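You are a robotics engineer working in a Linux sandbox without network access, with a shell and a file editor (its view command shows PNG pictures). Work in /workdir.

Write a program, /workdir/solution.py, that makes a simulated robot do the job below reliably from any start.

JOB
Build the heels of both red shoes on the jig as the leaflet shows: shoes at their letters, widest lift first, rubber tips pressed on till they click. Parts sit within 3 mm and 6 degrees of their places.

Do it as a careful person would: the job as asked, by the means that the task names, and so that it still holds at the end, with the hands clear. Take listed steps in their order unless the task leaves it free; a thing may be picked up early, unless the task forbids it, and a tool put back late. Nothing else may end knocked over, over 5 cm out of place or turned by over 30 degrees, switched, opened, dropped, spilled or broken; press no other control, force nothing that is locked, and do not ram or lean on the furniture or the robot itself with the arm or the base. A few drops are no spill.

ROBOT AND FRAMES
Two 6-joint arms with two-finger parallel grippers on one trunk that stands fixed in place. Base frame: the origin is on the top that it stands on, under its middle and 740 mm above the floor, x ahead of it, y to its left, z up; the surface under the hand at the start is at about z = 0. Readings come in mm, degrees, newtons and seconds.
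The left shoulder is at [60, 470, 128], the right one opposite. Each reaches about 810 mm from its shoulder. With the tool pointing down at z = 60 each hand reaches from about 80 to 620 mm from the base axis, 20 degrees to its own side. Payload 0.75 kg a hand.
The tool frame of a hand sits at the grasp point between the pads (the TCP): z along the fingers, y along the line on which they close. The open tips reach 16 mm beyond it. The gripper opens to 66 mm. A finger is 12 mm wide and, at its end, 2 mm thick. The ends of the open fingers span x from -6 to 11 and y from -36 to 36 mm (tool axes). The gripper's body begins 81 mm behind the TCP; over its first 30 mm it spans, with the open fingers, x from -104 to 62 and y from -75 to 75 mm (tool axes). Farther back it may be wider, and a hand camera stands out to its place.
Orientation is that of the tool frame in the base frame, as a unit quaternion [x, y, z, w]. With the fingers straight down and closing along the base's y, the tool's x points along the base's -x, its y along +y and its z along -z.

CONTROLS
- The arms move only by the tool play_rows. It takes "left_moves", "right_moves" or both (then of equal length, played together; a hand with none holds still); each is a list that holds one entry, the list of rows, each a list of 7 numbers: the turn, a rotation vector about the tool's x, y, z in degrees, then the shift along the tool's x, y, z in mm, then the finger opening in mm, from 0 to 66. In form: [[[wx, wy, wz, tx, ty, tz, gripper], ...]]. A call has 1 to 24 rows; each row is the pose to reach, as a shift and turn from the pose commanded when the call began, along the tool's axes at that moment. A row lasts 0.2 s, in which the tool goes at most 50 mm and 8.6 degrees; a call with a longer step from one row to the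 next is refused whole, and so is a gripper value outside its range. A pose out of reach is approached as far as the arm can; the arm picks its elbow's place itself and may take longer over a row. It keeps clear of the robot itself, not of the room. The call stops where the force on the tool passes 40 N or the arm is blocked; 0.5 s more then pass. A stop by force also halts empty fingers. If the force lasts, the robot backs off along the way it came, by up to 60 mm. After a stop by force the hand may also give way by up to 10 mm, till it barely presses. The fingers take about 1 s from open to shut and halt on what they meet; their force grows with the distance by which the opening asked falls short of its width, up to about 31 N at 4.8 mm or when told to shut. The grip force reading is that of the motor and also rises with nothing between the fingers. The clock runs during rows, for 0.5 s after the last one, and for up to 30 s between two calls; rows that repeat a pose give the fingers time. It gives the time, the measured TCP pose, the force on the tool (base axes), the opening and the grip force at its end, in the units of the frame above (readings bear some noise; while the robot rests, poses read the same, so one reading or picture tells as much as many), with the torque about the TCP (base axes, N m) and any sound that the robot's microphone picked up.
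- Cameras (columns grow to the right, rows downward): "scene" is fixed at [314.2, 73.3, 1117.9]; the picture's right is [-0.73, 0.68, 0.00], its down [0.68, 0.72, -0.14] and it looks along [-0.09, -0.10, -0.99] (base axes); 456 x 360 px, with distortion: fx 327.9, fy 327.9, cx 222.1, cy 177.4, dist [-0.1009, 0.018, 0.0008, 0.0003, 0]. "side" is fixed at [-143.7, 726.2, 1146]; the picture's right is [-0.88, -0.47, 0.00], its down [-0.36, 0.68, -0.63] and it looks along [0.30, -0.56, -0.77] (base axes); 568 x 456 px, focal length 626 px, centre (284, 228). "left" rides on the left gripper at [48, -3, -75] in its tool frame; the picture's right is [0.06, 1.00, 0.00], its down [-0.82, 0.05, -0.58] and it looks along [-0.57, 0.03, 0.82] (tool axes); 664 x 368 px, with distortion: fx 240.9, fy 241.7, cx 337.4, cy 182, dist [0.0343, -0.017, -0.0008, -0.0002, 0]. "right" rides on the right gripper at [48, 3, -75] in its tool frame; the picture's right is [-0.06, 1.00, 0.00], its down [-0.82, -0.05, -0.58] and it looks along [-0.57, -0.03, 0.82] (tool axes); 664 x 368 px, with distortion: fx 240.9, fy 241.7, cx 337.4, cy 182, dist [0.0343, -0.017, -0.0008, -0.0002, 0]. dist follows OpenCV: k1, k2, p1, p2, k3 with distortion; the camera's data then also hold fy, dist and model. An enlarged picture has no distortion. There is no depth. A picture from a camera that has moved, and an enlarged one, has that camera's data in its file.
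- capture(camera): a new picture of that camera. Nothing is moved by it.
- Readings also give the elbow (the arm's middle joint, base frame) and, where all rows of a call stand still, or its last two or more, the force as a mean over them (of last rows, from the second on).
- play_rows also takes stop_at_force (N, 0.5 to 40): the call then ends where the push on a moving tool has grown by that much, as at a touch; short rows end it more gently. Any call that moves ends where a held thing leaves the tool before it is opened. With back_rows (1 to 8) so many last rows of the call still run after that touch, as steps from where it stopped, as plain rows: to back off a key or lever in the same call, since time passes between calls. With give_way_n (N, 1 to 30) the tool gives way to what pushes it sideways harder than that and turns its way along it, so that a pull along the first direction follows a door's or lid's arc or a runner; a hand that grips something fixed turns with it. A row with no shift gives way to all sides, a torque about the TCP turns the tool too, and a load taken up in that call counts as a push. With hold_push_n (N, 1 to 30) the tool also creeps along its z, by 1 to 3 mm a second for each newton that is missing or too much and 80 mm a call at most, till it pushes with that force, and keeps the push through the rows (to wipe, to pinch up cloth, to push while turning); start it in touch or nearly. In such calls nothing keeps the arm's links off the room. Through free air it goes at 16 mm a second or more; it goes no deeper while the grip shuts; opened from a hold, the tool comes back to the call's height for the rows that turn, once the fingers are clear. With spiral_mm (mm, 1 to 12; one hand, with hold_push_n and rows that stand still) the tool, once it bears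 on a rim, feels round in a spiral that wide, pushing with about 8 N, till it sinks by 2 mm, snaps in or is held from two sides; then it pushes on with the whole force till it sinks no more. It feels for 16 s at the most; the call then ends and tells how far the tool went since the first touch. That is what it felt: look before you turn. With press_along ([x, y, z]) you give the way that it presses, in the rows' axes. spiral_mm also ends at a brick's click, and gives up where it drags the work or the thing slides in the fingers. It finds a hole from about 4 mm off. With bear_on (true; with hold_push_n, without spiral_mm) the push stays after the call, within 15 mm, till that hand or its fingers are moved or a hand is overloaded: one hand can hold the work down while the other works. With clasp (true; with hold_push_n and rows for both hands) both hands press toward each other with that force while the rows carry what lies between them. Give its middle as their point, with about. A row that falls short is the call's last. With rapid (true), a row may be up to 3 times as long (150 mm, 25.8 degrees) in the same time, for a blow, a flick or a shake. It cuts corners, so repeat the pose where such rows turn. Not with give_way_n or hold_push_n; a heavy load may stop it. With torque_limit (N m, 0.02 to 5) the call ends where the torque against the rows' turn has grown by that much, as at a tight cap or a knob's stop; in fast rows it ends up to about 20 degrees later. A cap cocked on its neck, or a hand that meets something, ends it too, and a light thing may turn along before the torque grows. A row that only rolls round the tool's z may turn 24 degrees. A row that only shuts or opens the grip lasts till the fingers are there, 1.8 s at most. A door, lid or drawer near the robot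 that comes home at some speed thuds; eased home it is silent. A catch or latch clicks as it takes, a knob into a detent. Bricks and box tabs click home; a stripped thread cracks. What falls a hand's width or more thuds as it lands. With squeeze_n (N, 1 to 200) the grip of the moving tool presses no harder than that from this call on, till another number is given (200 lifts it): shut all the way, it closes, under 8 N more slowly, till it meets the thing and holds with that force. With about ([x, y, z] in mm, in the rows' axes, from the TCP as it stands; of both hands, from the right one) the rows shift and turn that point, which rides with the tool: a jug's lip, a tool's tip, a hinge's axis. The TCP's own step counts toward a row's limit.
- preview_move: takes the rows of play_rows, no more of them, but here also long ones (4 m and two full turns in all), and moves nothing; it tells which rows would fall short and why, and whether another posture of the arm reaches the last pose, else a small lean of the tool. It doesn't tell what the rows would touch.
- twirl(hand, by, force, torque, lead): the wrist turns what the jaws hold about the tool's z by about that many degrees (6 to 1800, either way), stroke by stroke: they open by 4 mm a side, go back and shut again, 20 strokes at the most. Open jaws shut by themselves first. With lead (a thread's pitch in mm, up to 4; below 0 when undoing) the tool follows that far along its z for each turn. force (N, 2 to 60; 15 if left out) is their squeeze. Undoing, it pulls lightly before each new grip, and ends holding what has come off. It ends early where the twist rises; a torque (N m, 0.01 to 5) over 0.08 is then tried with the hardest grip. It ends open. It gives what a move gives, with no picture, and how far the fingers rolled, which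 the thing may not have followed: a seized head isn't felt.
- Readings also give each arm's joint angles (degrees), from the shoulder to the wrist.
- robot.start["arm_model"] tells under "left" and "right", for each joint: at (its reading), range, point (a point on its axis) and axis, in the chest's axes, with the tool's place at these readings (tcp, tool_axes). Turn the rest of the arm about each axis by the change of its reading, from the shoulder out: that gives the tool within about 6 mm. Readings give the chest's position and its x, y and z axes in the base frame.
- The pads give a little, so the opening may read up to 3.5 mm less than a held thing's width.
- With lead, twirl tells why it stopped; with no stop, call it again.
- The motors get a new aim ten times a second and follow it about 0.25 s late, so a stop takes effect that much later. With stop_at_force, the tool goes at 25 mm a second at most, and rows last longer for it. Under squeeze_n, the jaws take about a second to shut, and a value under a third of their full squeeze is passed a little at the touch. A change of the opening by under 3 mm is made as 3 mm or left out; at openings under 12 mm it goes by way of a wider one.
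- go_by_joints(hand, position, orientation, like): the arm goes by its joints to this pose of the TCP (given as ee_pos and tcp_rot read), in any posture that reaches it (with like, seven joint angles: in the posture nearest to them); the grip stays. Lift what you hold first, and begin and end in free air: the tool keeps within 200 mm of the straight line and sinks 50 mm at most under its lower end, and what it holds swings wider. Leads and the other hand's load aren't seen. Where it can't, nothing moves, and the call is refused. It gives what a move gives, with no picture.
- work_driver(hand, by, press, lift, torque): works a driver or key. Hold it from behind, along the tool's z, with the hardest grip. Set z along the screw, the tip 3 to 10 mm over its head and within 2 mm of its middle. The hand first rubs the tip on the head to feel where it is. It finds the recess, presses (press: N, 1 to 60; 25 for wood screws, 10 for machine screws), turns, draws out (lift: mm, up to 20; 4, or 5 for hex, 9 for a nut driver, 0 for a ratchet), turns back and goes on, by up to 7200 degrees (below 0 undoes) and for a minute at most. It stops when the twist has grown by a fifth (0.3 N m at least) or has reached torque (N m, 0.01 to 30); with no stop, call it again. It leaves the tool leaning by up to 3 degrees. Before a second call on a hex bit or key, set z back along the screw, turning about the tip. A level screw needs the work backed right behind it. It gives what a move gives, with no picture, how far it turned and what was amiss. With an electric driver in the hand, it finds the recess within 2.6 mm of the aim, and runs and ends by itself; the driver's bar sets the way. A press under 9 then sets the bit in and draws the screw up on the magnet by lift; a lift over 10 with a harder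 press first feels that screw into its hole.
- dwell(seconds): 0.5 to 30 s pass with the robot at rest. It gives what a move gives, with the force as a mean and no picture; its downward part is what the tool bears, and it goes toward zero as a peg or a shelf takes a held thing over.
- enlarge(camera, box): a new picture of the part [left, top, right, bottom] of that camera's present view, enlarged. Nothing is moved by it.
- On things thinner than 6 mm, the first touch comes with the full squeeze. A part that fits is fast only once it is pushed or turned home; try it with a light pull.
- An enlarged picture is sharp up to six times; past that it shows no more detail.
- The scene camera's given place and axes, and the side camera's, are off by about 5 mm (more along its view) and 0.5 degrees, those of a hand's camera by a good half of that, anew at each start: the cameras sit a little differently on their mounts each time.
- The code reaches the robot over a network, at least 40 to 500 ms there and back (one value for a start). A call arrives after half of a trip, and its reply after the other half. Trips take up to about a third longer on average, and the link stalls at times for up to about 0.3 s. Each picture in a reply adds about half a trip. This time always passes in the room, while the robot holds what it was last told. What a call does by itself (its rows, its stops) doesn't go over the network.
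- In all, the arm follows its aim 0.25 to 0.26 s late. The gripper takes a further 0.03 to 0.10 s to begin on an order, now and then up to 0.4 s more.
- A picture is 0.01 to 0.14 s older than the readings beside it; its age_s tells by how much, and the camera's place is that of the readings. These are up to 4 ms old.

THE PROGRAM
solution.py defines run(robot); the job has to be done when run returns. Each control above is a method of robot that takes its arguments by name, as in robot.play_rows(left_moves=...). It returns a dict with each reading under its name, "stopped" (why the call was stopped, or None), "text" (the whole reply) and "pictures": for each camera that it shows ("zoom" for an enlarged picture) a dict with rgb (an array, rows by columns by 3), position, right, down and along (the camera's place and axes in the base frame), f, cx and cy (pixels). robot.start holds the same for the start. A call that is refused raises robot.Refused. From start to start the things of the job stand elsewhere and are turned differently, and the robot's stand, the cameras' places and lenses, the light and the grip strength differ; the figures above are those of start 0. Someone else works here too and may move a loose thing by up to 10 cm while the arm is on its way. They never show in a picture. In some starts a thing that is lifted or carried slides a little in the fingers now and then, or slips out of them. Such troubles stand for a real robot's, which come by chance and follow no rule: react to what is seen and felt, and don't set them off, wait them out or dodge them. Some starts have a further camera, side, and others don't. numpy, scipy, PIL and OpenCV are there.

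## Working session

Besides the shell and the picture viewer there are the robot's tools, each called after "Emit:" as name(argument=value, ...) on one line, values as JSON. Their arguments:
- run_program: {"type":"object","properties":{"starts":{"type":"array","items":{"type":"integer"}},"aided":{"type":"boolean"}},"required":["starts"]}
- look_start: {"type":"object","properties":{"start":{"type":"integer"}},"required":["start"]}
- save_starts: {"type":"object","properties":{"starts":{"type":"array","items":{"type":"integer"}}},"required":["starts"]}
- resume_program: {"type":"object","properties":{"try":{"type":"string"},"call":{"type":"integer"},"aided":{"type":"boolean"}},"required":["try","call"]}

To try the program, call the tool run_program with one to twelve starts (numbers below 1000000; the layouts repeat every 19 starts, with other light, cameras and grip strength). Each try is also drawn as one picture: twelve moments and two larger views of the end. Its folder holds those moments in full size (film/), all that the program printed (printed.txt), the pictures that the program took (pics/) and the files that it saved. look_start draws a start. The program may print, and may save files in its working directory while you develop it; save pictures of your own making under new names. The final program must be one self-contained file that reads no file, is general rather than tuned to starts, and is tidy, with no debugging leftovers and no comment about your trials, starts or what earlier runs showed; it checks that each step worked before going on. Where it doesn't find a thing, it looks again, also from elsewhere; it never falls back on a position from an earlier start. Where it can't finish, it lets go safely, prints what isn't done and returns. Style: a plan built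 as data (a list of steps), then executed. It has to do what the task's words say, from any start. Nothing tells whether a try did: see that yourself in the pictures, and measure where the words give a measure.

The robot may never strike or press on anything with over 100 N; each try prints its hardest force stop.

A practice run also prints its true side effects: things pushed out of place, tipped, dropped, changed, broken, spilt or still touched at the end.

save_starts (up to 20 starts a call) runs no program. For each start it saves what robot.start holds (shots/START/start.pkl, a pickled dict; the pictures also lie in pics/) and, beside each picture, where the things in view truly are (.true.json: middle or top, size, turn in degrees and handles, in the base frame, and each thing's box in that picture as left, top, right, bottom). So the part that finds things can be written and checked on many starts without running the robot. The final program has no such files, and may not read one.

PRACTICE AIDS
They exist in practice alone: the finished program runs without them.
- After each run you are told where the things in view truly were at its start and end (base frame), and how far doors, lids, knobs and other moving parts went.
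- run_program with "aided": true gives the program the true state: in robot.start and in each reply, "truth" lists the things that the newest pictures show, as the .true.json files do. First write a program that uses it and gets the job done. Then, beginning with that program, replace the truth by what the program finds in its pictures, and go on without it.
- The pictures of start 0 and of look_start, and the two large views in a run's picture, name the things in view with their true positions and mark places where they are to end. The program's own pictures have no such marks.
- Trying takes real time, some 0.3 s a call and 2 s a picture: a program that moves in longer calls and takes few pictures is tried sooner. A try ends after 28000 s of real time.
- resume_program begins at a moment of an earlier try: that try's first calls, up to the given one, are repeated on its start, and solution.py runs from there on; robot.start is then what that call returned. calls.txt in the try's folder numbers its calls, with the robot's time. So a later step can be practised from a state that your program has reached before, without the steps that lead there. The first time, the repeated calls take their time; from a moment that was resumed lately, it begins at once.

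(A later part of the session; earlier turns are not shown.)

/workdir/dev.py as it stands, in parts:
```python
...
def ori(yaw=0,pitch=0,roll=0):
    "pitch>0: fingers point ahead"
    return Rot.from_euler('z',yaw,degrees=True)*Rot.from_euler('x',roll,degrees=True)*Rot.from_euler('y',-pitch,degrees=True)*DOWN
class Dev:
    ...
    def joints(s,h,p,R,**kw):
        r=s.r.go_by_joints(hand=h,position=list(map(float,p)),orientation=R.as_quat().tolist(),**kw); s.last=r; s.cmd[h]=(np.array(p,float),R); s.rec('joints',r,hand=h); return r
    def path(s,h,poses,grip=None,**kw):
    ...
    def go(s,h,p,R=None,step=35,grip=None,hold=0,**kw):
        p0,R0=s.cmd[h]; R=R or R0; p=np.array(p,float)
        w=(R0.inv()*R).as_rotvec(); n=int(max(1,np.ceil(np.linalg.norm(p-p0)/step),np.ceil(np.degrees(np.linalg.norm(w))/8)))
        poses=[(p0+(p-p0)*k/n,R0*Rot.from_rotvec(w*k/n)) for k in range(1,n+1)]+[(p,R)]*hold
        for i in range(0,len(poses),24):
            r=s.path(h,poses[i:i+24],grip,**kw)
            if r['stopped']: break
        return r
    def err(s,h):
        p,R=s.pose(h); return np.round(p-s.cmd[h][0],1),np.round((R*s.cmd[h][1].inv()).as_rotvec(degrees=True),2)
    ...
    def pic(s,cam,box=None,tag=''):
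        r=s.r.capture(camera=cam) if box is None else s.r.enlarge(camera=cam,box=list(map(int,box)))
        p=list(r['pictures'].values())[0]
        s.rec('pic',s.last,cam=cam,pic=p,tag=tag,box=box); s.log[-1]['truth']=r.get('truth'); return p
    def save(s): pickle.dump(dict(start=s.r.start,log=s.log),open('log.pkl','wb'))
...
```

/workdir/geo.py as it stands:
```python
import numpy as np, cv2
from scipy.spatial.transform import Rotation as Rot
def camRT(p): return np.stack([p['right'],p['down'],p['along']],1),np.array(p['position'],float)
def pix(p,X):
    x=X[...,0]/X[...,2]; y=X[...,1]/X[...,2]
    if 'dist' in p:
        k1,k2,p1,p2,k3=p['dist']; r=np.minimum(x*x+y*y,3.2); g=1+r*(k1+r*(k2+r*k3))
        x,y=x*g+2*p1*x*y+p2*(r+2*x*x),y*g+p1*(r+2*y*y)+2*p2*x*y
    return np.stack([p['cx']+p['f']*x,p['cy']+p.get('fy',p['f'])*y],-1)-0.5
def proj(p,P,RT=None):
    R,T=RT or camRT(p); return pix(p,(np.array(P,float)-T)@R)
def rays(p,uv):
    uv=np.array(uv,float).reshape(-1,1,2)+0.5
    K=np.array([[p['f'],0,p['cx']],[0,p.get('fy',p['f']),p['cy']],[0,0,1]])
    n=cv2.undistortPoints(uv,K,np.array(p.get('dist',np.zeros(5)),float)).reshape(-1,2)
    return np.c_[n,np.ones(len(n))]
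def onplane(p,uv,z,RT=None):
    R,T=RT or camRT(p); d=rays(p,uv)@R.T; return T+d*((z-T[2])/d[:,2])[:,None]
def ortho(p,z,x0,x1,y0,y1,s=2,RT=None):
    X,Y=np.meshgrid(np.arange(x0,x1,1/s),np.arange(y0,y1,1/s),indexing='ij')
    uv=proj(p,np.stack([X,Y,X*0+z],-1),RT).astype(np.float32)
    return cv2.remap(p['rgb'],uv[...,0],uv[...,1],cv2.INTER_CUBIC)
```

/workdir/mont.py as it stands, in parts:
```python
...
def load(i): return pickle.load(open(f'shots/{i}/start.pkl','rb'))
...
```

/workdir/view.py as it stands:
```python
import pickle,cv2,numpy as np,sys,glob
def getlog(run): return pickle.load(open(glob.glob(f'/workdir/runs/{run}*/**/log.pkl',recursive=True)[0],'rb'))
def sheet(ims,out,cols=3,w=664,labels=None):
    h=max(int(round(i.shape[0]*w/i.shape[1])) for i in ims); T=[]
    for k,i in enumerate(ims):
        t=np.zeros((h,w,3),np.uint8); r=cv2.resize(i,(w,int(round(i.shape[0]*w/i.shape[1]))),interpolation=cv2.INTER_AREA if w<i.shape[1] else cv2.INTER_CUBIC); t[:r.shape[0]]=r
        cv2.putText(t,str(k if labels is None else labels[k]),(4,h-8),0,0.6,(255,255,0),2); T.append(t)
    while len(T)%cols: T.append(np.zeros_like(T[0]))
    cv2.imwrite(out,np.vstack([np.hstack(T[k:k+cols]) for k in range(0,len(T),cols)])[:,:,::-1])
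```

View /workdir/tmp/a.png

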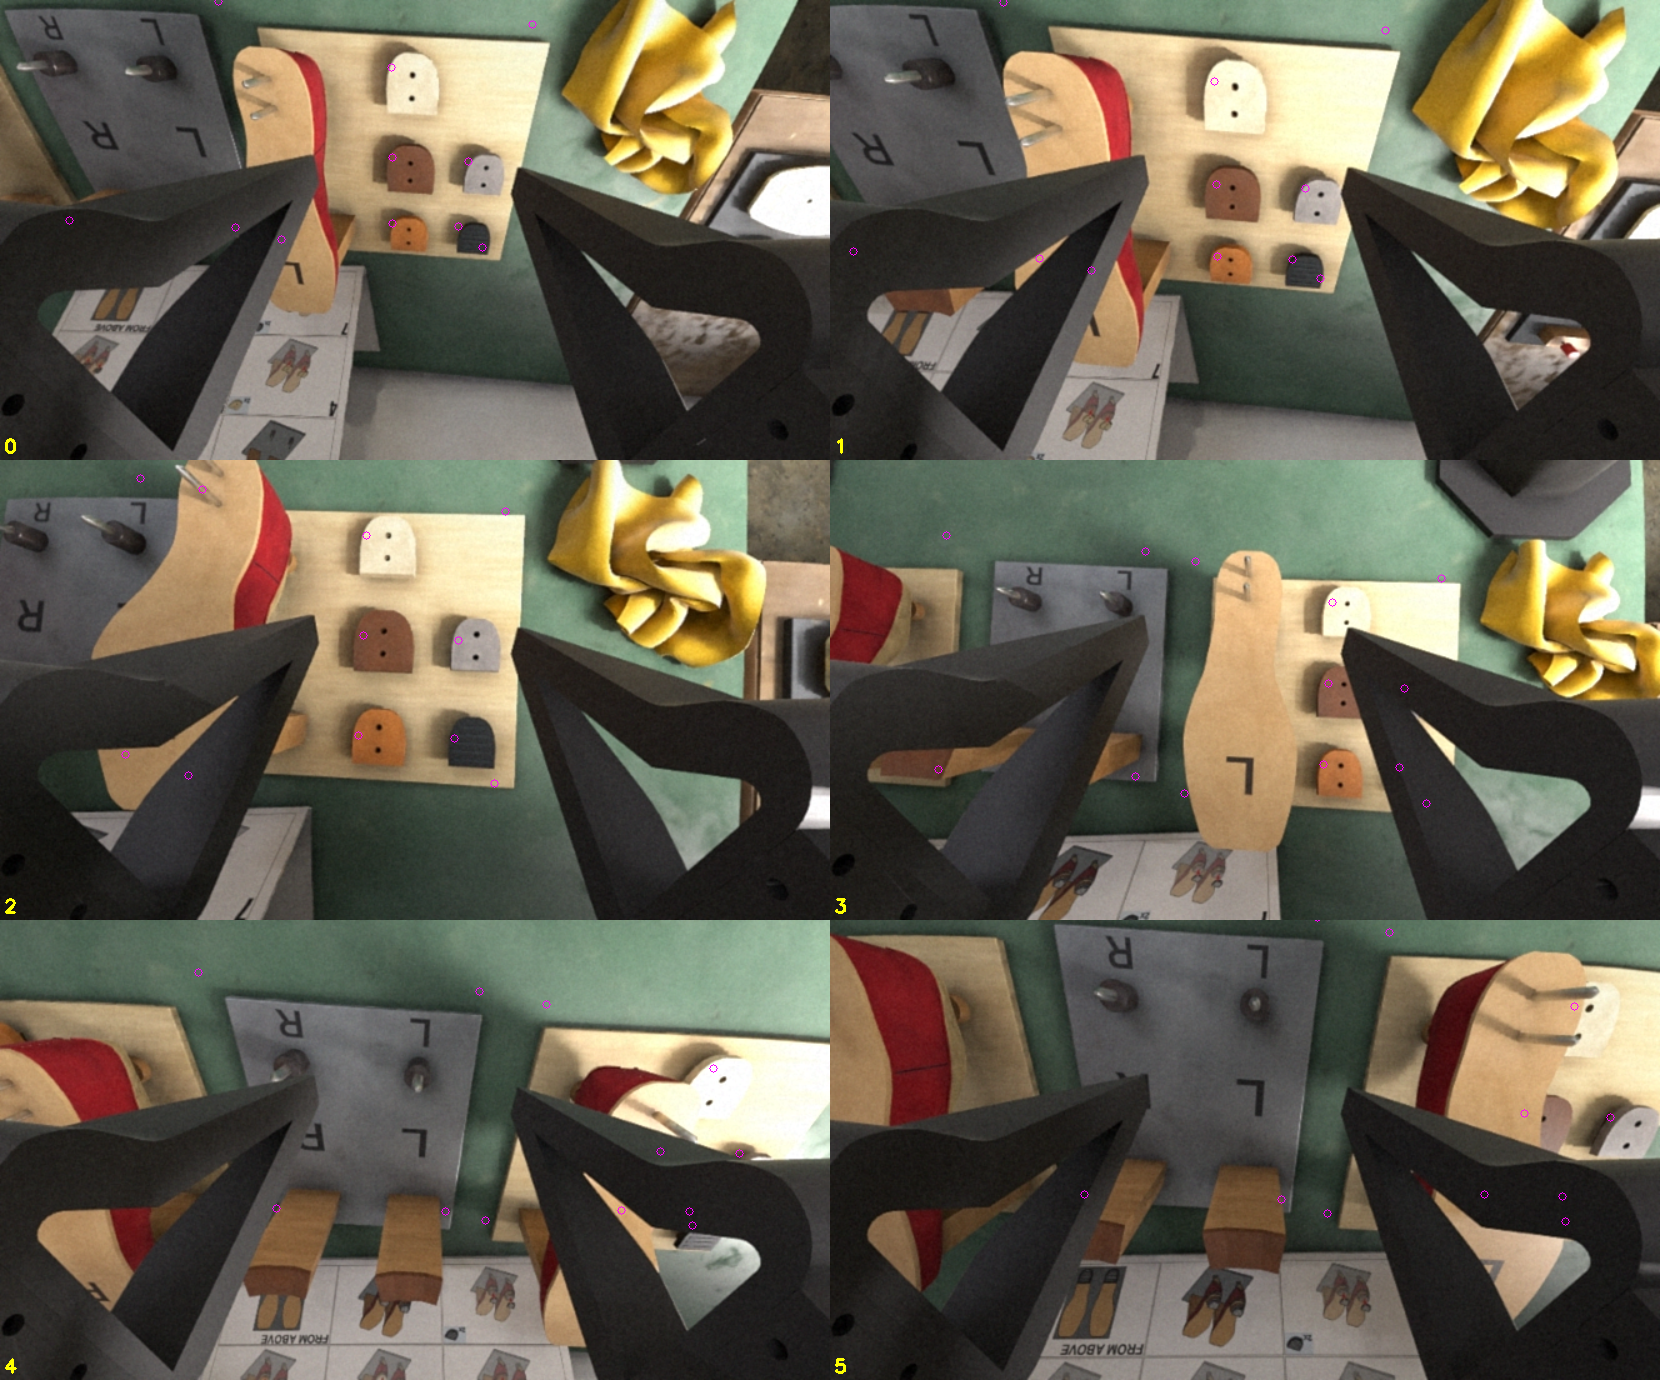

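```bash
cd /workdir; cat >> geo.py <<'E'
from scipy.optimize import least_squares
def blobs(p,sig=(1.2,1.8,2.6,3.6,5)):
    g=np.log(p['rgb'].astype(np.float32).max(2)+12); best=None
    S=[]
    for s in sig:
        b=cv2.GaussianBlur(g,(0,0),s)
        xx=cv2.Sobel(b,-1,2,0,ksize=3)/4; yy=cv2.Sobel(b,-1,0,2,ksize=3)/4; xy=cv2.Sobel(b,-1,1,1,ksize=3)/4
        S.append(s*s*((xx+yy)/2-np.sqrt(((xx-yy)/2)**2+xy**2)))
    S=np.array(S); M=S.max(0); A=S.argmax(0)
    ys,xs=np.nonzero((M==cv2.dilate(M,np.ones((5,5))))&(M>0.09)); out=[]
    for y,x in zip(ys,xs):
        if not(3<x<g.shape[1]-4 and 3<y<g.shape[0]-4): continue
        m=S[A[y,x]]
        dx=(m[y,x-1]-m[y,x+1])/(2*(m[y,x-1]+m[y,x+1]-2*m[y,x])); dy=(m[y-1,x]-m[y+1,x])/(2*(m[y-1,x]+m[y+1,x]-2*m[y,x]))
        out.append([x+dx,y+dy,M[y,x],sig[A[y,x]]])
    return np.array(out)
def edges(img,u,n,L,wid=1,sig=None):
    "offset along the normal of the strongest colour edge"
    t=np.arange(-L-1,L+1.01,0.5); tg=np.c_[-n[:,1],n[:,0]]; prof=0
    for w in range(-wid,wid+1):
        q=(u[:,None]+w*tg[:,None]+t[None,:,None]*n[:,None]).astype(np.float32)
        prof=prof+cv2.remap(img,q[...,0],q[...,1],cv2.INTER_LINEAR,borderMode=cv2.BORDER_REPLICATE)
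    prof/=2*wid+1
    g=np.linalg.norm(prof[:,2:]-prof[:,:-2],axis=2); t=t[1:-1]
    k=np.argmax((g*np.exp(-0.5*(t/(sig or L))**2))[:,1:-1],1)+1; i=np.arange(len(u))
    a,b,c=g[i,k-1],g[i,k],g[i,k+1]; ok=(b>=a)&(b>=c)
    return t[k]+0.5*np.clip((a-c)/(2*(a+c-2*b)-1e-9),-.5,.5),b*ok
def moved(RT,x): return Rot.from_rotvec(x[:3]).as_matrix()@RT[0],RT[1]+x[3:6]
E
cat > t1.py <<'E'
from view import *; from geo import *
L=[e for e in getlog('004')['log'] if e['kind']=='pic']
a=np.radians(0.55); Rz=np.array([[np.cos(a),-np.sin(a),0],[np.sin(a),np.cos(a),0],[0,0,1]])
C=np.array([[-85,12],[0,12],[85,12],[0,94]])
def holes(sp): return np.array([[c[0]+s*sp/2,c[1],23] for c in C for s in(-1,1)])@Rz.T+[341,262.8,0]
obs={}
for k,e in enumerate(L):
    p=e['pic']; B=blobs(p); H=holes(20); u=proj(p,H)
    R,T=camRT(p); vis=(((H-T)@R)[:,2]>30)&(u[:,0]>0)&(u[:,0]<664)&(u[:,1]>-10)&(u[:,1]<368)
    if not vis.any() or not len(B): continue
    best=(0,)
    for i in np.nonzero(vis)[0]:
        for b in B:
            d=b[:2]-u[i]
            if np.linalg.norm(d)<32:
                D=np.linalg.norm(u[:,None]+d-B[None,:,:2],axis=2); m=(D.min(1)<6)&vis
                sc=(np.exp(-D.min(1)**2/30)*vis).sum()
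                if sc>best[0]: best=(sc,m,D.argmin(1))
    if best[0]>3.2 and best[1].sum()>=6: obs[k]=(np.nonzero(best[1])[0],B[best[2][best[1]],:2])
ks=list(obs)
def res(x):
    H=holes(x[0]); r=[]
    for j,k in enumerate(ks):
        p=L[k]['pic']; y=x[1+6*j:7+6*j]; r.append((proj(p,H[obs[k][0]],moved(camRT(p),y))-obs[k][1]).ravel()); r.append(y[3:]*0.02)
    return np.concatenate(r)
s=least_squares(res,np.r_[20,np.zeros(6*len(ks))],loss='soft_l1',f_scale=0.3,x_scale='jac'); print(s.x[0],np.std(s.fun))
np.set_printoptions(precision=2,suppress=True)
for j,k in enumerate(ks):
    y=s.x[1+6*j:7+6*j]; p=L[k]['pic']; R,T=camRT(p); R2,T2=moved((R,T),y); tcp=np.array(L[k]['left_ee_pos']); Rt=Rot.from_quat(L[k]['left_tcp_rot'])
    print(k,len(obs[k][0]),'rot',np.degrees(y[:3]),'tool',Rt.inv().apply(np.degrees(y[:3])),'cam',y[3:],'tcp',T2+R2@R.T@(tcp-T)-tcp,L[k]['left_joint angles'])
E
python3 t1.py
```

```text
20.043351528981166 0.09105465607507326
0 8 rot [-4.22  2.57 -0.43] tool [4.23 2.55 0.5 ] cam [-0.03  3.91  5.8 ] tcp [-3.46 -2.06  3.77] [40.2, -17.0, 0.0, 102.5, 0.0, 95.4, 40.0]
1 7 rot [-4.14  2.37  0.49] tool [ 4.14  2.38 -0.41] cam [-1.34  2.35  6.19] tcp [-4.48 -2.73  4.26] [40.4, -17.4, 0.0, 113.9, 0.0, 84.4, 40.3]
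2 6 rot [-3.78  2.02  1.28] tool [ 3.79  2.03 -1.23] cam [-1.85  0.28  5.52] tcp [-4.53 -3.68  3.84] [37.5, -17.5, 0.0, 125.6, 0.0, 72.7, 37.5]
4 8 rot [-4.49  1.15  1.07] tool [4.51 1.16 0.99] cam [1.77 2.47 4.48] tcp [-0.03 -4.3   4.23] [22.2, -0.9, 0.0, 101.4, 8.9, 103.4, 22.5]
5 8 rot [-5.16  0.89  0.82] tool [4.66 0.86 2.38] cam [1.83 7.65 4.29] tcp [ 0.46 -0.41  4.42] [19.3, 21.1, 0.0, 74.5, 12.1, 118.4, 21.6]
6 6 rot [-3.89  1.54  0.65] tool [ 1.6  -3.88 -0.55] cam [ 0.46 -0.04 -0.13] tcp [-0.97 -5.04  3.17] [28.7, -8.0, 0.0, 105.6, -0.1, 83.8, -60.5]
11 7 rot [-4.01  2.14  0.19] tool [ 4.02  2.13 -0.12] cam [-0.01  1.85  5.25] tcp [-2.87 -3.36  3.52] [35.1, -12.1, 0.0, 106.0, 0.2, 87.0, 34.9]
12 6 rot [-2.86  2.18  0.04] tool [2.37 2.19 1.59] cam [ 4.44 -1.11  3.96] tcp [ 1.07 -5.54  4.06] [36.3, 26.7, 0.0, 54.7, 23.6, 125.1, 45.9]
17 6 rot [-1.63  2.99  0.73] tool [ 1.61  3.   -0.71] cam [-0.97  0.35 -0.92] tcp [-4.96 -1.19 -3.56] [70.5, -8.9, 0.0, 108.7, -1.9, 81.1, 70.8]
26 8 rot [-4.    2.83 -0.49] tool [4.05 2.76 0.46] cam [-0.    6.78  6.27] tcp [-3.72  1.14  3.96] [49.1, 0.0, 0.0, 86.2, -1.2, 93.7, 48.1]
```

```bash
cd /workdir; cat >> geo.py <<'E'
JI=[0,1,3,4,5,6]
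def fk(m,q):
    "4x4 tool pose, joint axes, joint points (base frame); q: 6 angles in degrees"
    T=np.eye(4); A=[];P=[]
    for k,j in enumerate(JI):
        a=np.array(m['axis'][j]); a/=np.linalg.norm(a); p=np.array(m['point'][j])+[0,0,128]
        A.append(T[:3,:3]@a); P.append(T[:3,:3]@p+T[:3,3])
        R=cv2.Rodrigues(a*np.radians(q[k]-m['at'][j]))[0]; S=np.eye(4); S[:3,:3]=R; S[:3,3]=p-R@p; T=T@S
    E=np.eye(4); E[:3,:3]=Rot.from_matrix(np.array(m['tool_axes']).T).as_matrix(); E[:3,3]=np.array(m['tcp'])+[0,0,128]
    return T@E,np.array(A),np.array(P)
def q6(e,h): return np.array(e[h+'_joint angles'])[JI]
def mat(R,T): M=np.eye(4); M[:3,:3]=R; M[:3,3]=T; return M
def xf(x): return mat(cv2.Rodrigues(np.array(x[:3],float))[0],x[3:6])
def rect(cx,cy,a,b,z,n=14):
    t=np.linspace(-.95,.95,n); P=[];Tn=[]
    for s in(-1,1):
        P+=[[cx+s*a,cy+b*v,z] for v in t]+[[cx+a*v,cy+s*b,z] for v in t]; Tn+=[[0,s,0]]*n+[[-s,0,0]]*n
    return np.array(P,float),np.array(Tn,float)
def normals(p,P,Tn,RT):
    u=proj(p,P,RT); d=proj(p,P+0.3*Tn,RT)-u; d/=np.linalg.norm(d,axis=1)[:,None]+1e-9; return u,np.c_[d[:,1],-d[:,0]]
E
cat > t2.py <<'E'
exec(open('t1.py').read().split('def res')[0])
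S=getlog('004')['start']; m=S['arm_model']['left']
np.set_printoptions(precision=2,suppress=True,linewidth=150)
for e in L[:27:3]:
    F=fk(m,q6(e,'left'))[0]; print(F[:3,3]-e['left_ee_pos'],(Rot.from_matrix(F[:3,:3])*Rot.from_quat(e['left_tcp_rot']).inv()).as_rotvec(degrees=True))
def cam(e,x):
    q=q6(e,'left'); F=fk(m,q)[0]; C=mat(*camRT(e['pic']))
    M=fk(m,q+x[:6])[0]@np.linalg.inv(F)@C@xf(np.r_[np.radians(x[6:9]),x[9:12]]); return M[:3,:3],M[:3,3]
def res(x):
    H=holes(20); r=[]
    for k in ks: r.append((proj(L[k]['pic'],H[obs[k][0]],cam(L[k],x))-obs[k][1]).ravel())
    return np.concatenate(r+[x[:6]/5*.3,x[6:9]/.3*.3,x[9:12]/3*.3])
s=least_squares(res,np.zeros(12),loss='soft_l1',f_scale=0.5); print(s.x,np.std(s.fun))
i=0
for k in ks: n=len(obs[k][0])*2; print(k,s.fun[i:i+n].reshape(-1,2).mean(0),s.fun[i:i+n].reshape(-1,2).std(0)); i+=n
out=[]
for k in (18,19,20,21,23,12):
    out.append(ortho(L[k]['pic'],8,190,480,-145,95,RT=cam(L[k],s.x)))
sheet(out,'tmp/a.png',cols=3,w=480)
np.save('tmp/x0.npy',s.x)
E
python3 t2.py
```

```text
[0.12 0.17 0.29] [ 0.   -0.04  0.08]
[-0.18 -0.11 -0.22] [ 0.05  0.11 -0.06]
[ 0.03 -0.09  0.57] [-0.01 -0.04  0.03]
[-0.42  0.04 -0.37] [ 0.1   0.07 -0.06]
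[-0.27 -0.12 -0.21] [-0.08  0.06 -0.07]
[-0.01 -0.26 -0.14] [ 0.13 -0.1   0.  ]
[ 0.37  0.03 -0.27] [0.04 0.06 0.09]
[ 0.07  0.13 -0.42] [0.02 0.03 0.08]
[-0.19 -0.39 -0.05] [0.05 0.01 0.02]
[-1.08 -0.09 -0.15  3.77 -0.13 -1.1   0.19 -0.78 -0.4   5.53  1.3  -1.06] 0.2690465955169003
0 [-0.35 -0.16] [0.1  0.09]
1 [-0.16  0.  ] [0.25 0.17]
2 [ 0.   -0.22] [0.24 0.15]
4 [0.32 0.24] [0.06 0.14]
5 [ 0.17 -0.21] [0.17 0.19]
6 [-0.11  0.07] [0.31 0.11]
11 [-0.09  0.01] [0.13 0.05]
12 [0.05 0.14] [0.1  0.09]
17 [-0.17 -0.1 ] [0.58 0.22]
26 [0.08 0.21] [0.15 0.07]
```

View /workdir/tmp/a.png

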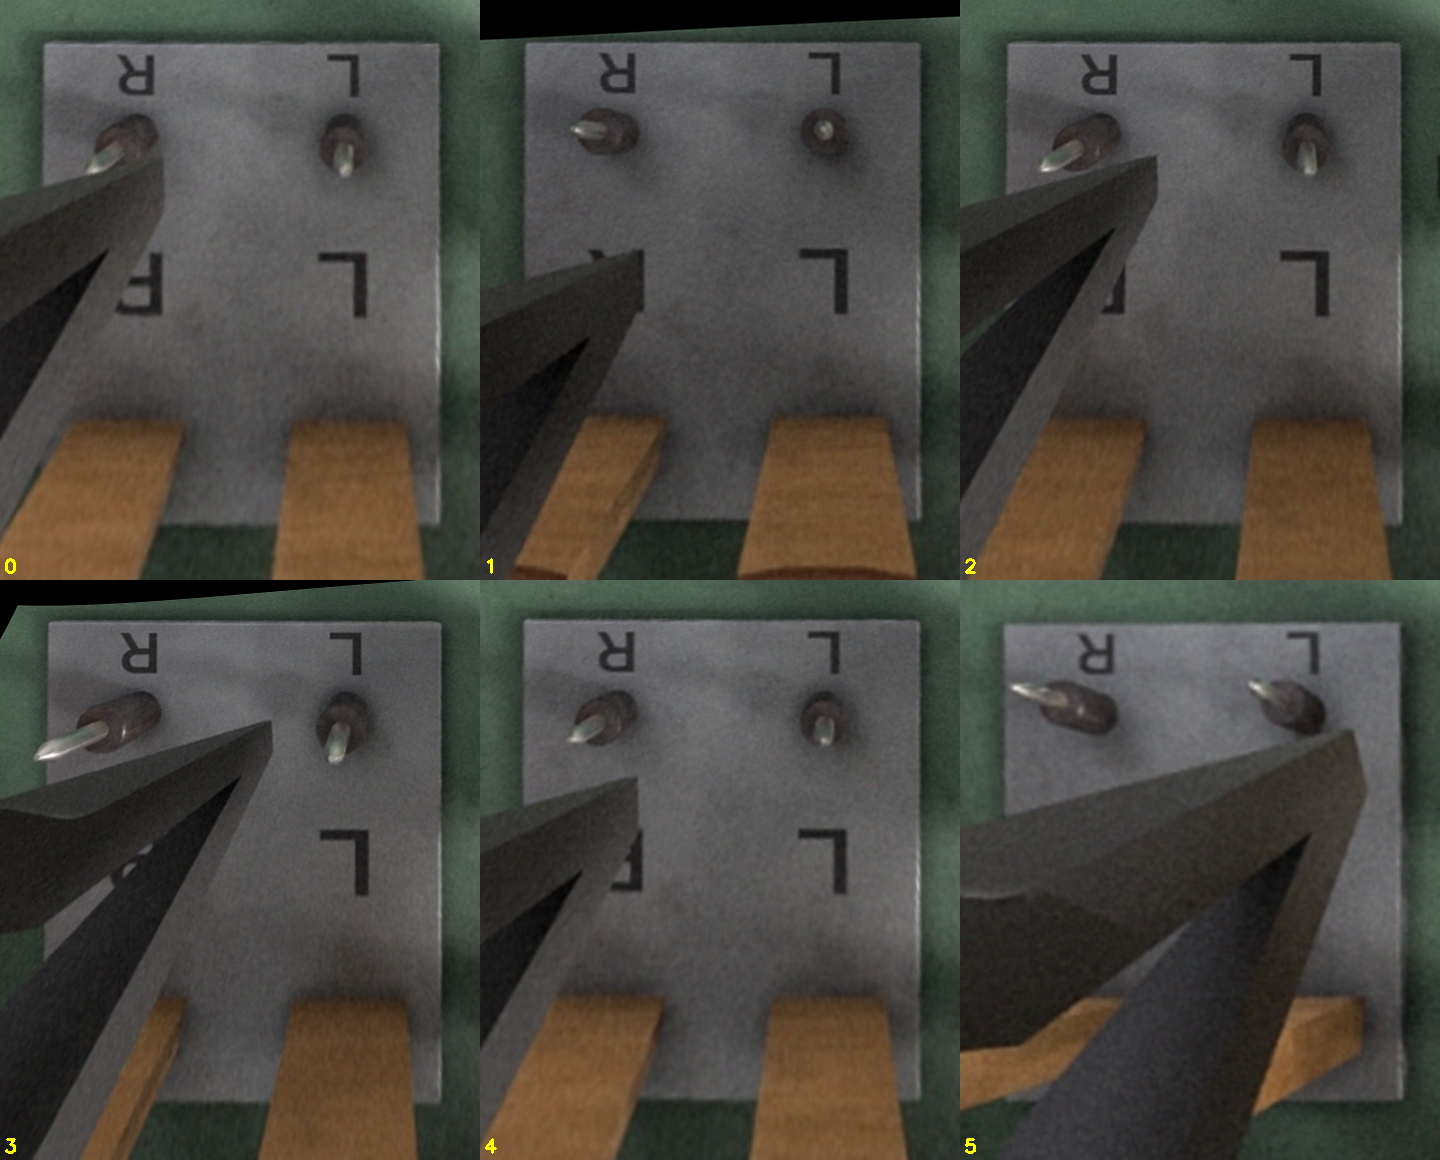

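```bash
cd /workdir
cat > solution.py <<'E'
import sys; sys.path.insert(0,'/workdir')
from dev import *
import geo
def run(robot):
    d=Dev(robot); h='left'; m=robot.start['arm_model'][h]; x=np.load('/workdir/tmp/x0.npy')
    def zoom(P,mar=8,tag=''):
        p=d.pic(h); q=geo.q6(d.last,h); M=geo.fk(m,q+x[:6])[0]@np.linalg.inv(geo.fk(m,q)[0])@geo.mat(*geo.camRT(p))@geo.xf(np.r_[np.radians(x[6:9]),x[9:12]])
        for Q in P:
            u=geo.proj(p,Q,(M[:3,:3],M[:3,3])); b=np.r_[np.maximum(u.min(0)-mar,0),np.minimum(u.max(0)+mar,[664,368])]
            if b[2]-b[0]>15 and b[3]-b[1]>15: d.pic(h,b,tag)
    def box(x0,x1,y0,y1,z0,z1): return [[a,b,c] for a in(x0,x1) for b in(y0,y1) for c in(z0,z1)]
    SH=box(229,455,140,210,20,130); HEEL=box(229,300,148,202,60,130); SP=box(240,272,12,42,8,65); REST=box(395,440,0,55,95,120)
    def lift(a,b): return box(a-30,a+30,b-30,b+30,16,23)
    d.joints(h,[300,300,260],ori())
    for p,o,Z in [((345,175,280),(0,-30),[box(229,455,135,215,100,130)]),((290,175,190),(0,-10),[HEEL]),((300,230,200),(0,-10),[HEEL]),((300,230,260),(0,0),[]),
                  ((260,300,150),(0,0),[lift(254,274)]),((350,290,150),(0,-10),[lift(339,275)]),((355,357,110),(0,-10),[lift(339,357)]),((435,357,110),(0,-10),[lift(424,357)]),((435,300,180),(0,-10),[lift(424,275)]),
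                  ((340,430,130),(-90,20),[SH,lift(339,357)]),((340,410,60),(-90,50),[SH,lift(339,357)]),((340,380,140),(-90,0),[SH]),((340,300,260),(-90,-15),[SH]),((260,300,200),(-90,0),[HEEL]),((200,280,130),(-50,30),[HEEL]),
                  ((170,175,130),(0,30),[HEEL]),((170,100,200),(0,0),[]),((200,70,120),(50,30),[HEEL]),((300,50,130),(80,10),[SH]),((330,50,200),(80,-10),[SH]),((260,40,200),(0,0),[SP]),
                  ((200,27,90),(0,35),[SP,REST]),((250,50,100),(0,0),[SP]),((250,27,200),(0,0),[]),((380,50,190),(0,-5),[REST]),((400,90,200),(-90,0),[REST,SP]),((300,300,260),(0,0),[])]:
        r=d.go(h,p,ori(*o)); print(p,o,*d.err(h)); zoom(Z)
        if r['stopped']: break
    d.go(h,[250,335,60],ori(0,0))
    for g in (66,50,36,20,0):
        d.go(h,d.cmd[h][0],grip=g,hold=4); print(g,d.last['left_width'],d.last['left_grip_force']); d.pic(h,tag=f'f{g}'); d.pic(h,[230,100,450,220],tag=f'fz{g}')
    d.save()
E
```

```text
(no output)
```

Emit:
run_program(starts=[0], aided=true)

```text
start 0: the program ran to its end; ended at 68 s after 98 calls; force stops 0; side effects: none; picture: runs/005_start0/film.png
truly, at the start (base frame, mm): heeling jig middle [330.0, -25.0, 59.0], turned -90.0 degrees; left red shoe middle [342.0, 175.0, 73.0], turned 0.0 degrees; brown heel lift middle [339.0, 275.0, 20.0], turned 1.0 degrees; cream heel lift middle [254.0, 274.0, 20.0], turned 1.0 degrees; orange heel lift middle [424.0, 275.0, 20.0], turned 1.0 degrees; grey heel lift middle [339.0, 357.0, 20.0], turned 1.0 degrees; right red shoe middle [346.0, -217.0, 73.0], turned 1.0 degrees; brown heel lift middle [432.0, -397.0, 20.0], turned 1.0 degrees; cream heel lift middle [347.0, -398.0, 20.0], turned 1.0 degrees; orange heel lift middle [261.0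, -317.0, 20.0], turned 1.0 degrees; grey heel lift middle [346.0, -316.0, 20.0], turned 1.0 degrees; rubber heel tip middle [424.0, 357.0, 20.0], turned 1.0 degrees; rubber heel tip middle [262.0, -399.0, 20.0], turned 1.0 degrees; right heel parts board middle [347.0, -304.0, 51.0], turned -89.0 degrees; left heel parts board middle [341.0, 263.0, 51.0], turned -89.0 degrees; leaflet middle [611.0, 11.0, 133.0], turned -85.0 degrees
truly, at the end (base frame, mm): heeling jig middle [330.0, -25.0, 59.0], turned -90.0 degrees; left red shoe middle [342.0, 175.0, 73.0], turned 0.0 degrees; brown heel lift middle [339.0, 275.0, 20.0], turned 1.0 degrees; cream heel lift middle [254.0, 274.0, 20.0], turned 1.0 degrees; orange heel lift middle [424.0, 275.0, 20.0], turned 1.0 degrees; grey heel lift middle [339.0, 357.0, 20.0], turned 1.0 degrees; right red shoe middle [346.0, -217.0, 73.0], turned 1.0 degrees; brown heel lift middle [432.0, -397.0, 20.0], turned 1.0 degrees; cream heel lift middle [347.0, -398.0, 20.0], turned 1.0 degrees; orange heel lift middle [261.0, -317.0, 20.0], turned 1.0 degrees; grey heel lift middle [346.0, -316.0, 20.0], turned 1.0 degrees; rubber heel tip middle [424.0, 357.0, 20.0], turned 1.0 degrees; rubber heel tip middle [262.0, -399.0, 20.0], turned 1.0 degrees; left heel parts board middle [341.0, 263.0, 51.0], turned -89.0 degrees; duster middle [264.0, 505.0, 19.0], its own corners [[333.0, 550.0, 1.0], [312.0, 476.0, 18.0], [174.0, 454.0, 1.0], [177.0, 536.0, 11.0]], 24% lying open; right heel parts board middle [347.0, -304.0, 51.0], turned -89.0 degrees
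(345, 175, 280) (0, -30) [ -2.8  11.7 -10.8] [ 0.75 -1.98  0.15]
(290, 175, 190) (0, -10) [  0.8   9.4 -14. ] [ 0.92 -1.28  0.03]
(300, 230, 200) (0, -10) [ -0.7   7.4 -12.2] [ 0.71 -1.85  0.17]
(300, 230, 260) (0, 0) [ -3.7  11.4 -17.3] [ 1.15 -0.69 -0.23]
(260, 300, 150) (0, 0) [ 2.9  8.1 -8.6] [ 0.46 -1.6   0.  ]
(350, 290, 150) (0, -10) [-2.6 11.5 -7.2] [ 0.71 -1.74  0.17]
(355, 357, 110) (0, -10) [ 2.2  9.5 -8.4] [ 0.26 -1.51  0.32]
(435, 357, 110) (0, -10) [-3.4 10.4 -5.9] [ 0.14 -1.51  0.33]
(435, 300, 180) (0, -10) [-3.2 12.3 -8. ] [ 0.46 -1.4  -0.04]
(340, 430, 130) (-90, 20) [ 2.5  9.3 -8.5] [ 0.3  -1.44  0.25]
(340, 410, 60) (-90, 50) [ 4.5 10.4 -4.4] [ 0.49 -2.38 -0.5 ]
(340, 380, 140) (-90, 0) [ -3.1  12.7 -13.3] [ 0.16 -0.65  0.16]
(340, 300, 260) (-90, -15) [ -6.2  14.1 -10.8] [ 0.27 -1.77 -0.23]
(260, 300, 200) (-90, 0) [  2.6  11.6 -10.4] [ 0.89 -2.03 -0.16]
(200, 280, 130) (-50, 30) [  3.9  11.6 -10.1] [ 0.79 -1.88 -0.16]
(170, 175, 130) (0, 30) [  3.6  15.8 -14.9] [ 1.14 -2.52 -0.29]
(170, 100, 200) (0, 0) [ -1.1  14.9 -17.3] [ 1.15 -2.75 -0.  ]
(200, 70, 120) (50, 30) [  4.4  14.9 -15.7] [ 1.01 -1.92 -0.13]
(300, 50, 130) (80, 10) [  0.9  13.9 -13. ] [ 1.56 -2.16 -0.45]
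(330, 50, 200) (80, -10) [ -1.6   9.8 -18.3] [ 1.62 -1.74  0.12]
(260, 40, 200) (0, 0) [  1.3   9.8 -15.6] [ 1.26 -1.95  0.69]
(200, 27, 90) (0, 35) [  1.3   9.8 -12.8] [ 0.44 -2.09  0.14]
(250, 50, 100) (0, 0) [  2.8  14.6 -14.5] [ 1.26 -2.52  0.23]
(250, 27, 200) (0, 0) [  0.6  14.  -15.9] [ 1.26 -2.29  0.  ]
(380, 50, 190) (0, -5) [ -0.6  12.9 -11.7] [ 1.28 -2.14  0.4 ]
(400, 90, 200) (-90, 0) [ -0.8   7.5 -16.9] [ 1.46 -1.3   0.32]
(300, 300, 260) (0, 0) [-1.7  6.1 -9.4] [ 0.34 -1.83 -0.57]
66 66.0 0.1
50 50.1 0.0
36 36.0 0.2
20 20.1 0.0
0 0.0 24.3
```

```bash
cd /workdir; python3 -c "
from view import *
A=[e for e in getlog('005')['log'] if e['kind']=='pic']
I=[i for i,e in enumerate(A) if e['box'] is not None and not e['tag']]
print(I,len(A))
sheet([A[i]['pic']['rgb'] for i in I[:15]],'tmp/a.png',w=600,labels=I); sheet([A[i]['pic']['rgb'] for i in I[15:]],'tmp/b.png',w=600,labels=I[15:])
sheet([e['pic']['rgb'] for e in A if e['tag']],'tmp/c.png',w=664,cols=2)
"
```

```text
[1, 3, 5, 8, 10, 12, 14, 16, 18, 19, 21, 22, 24, 26, 28, 30, 32, 35, 37, 39, 41, 43, 44, 46, 49, 51, 52] 64
```

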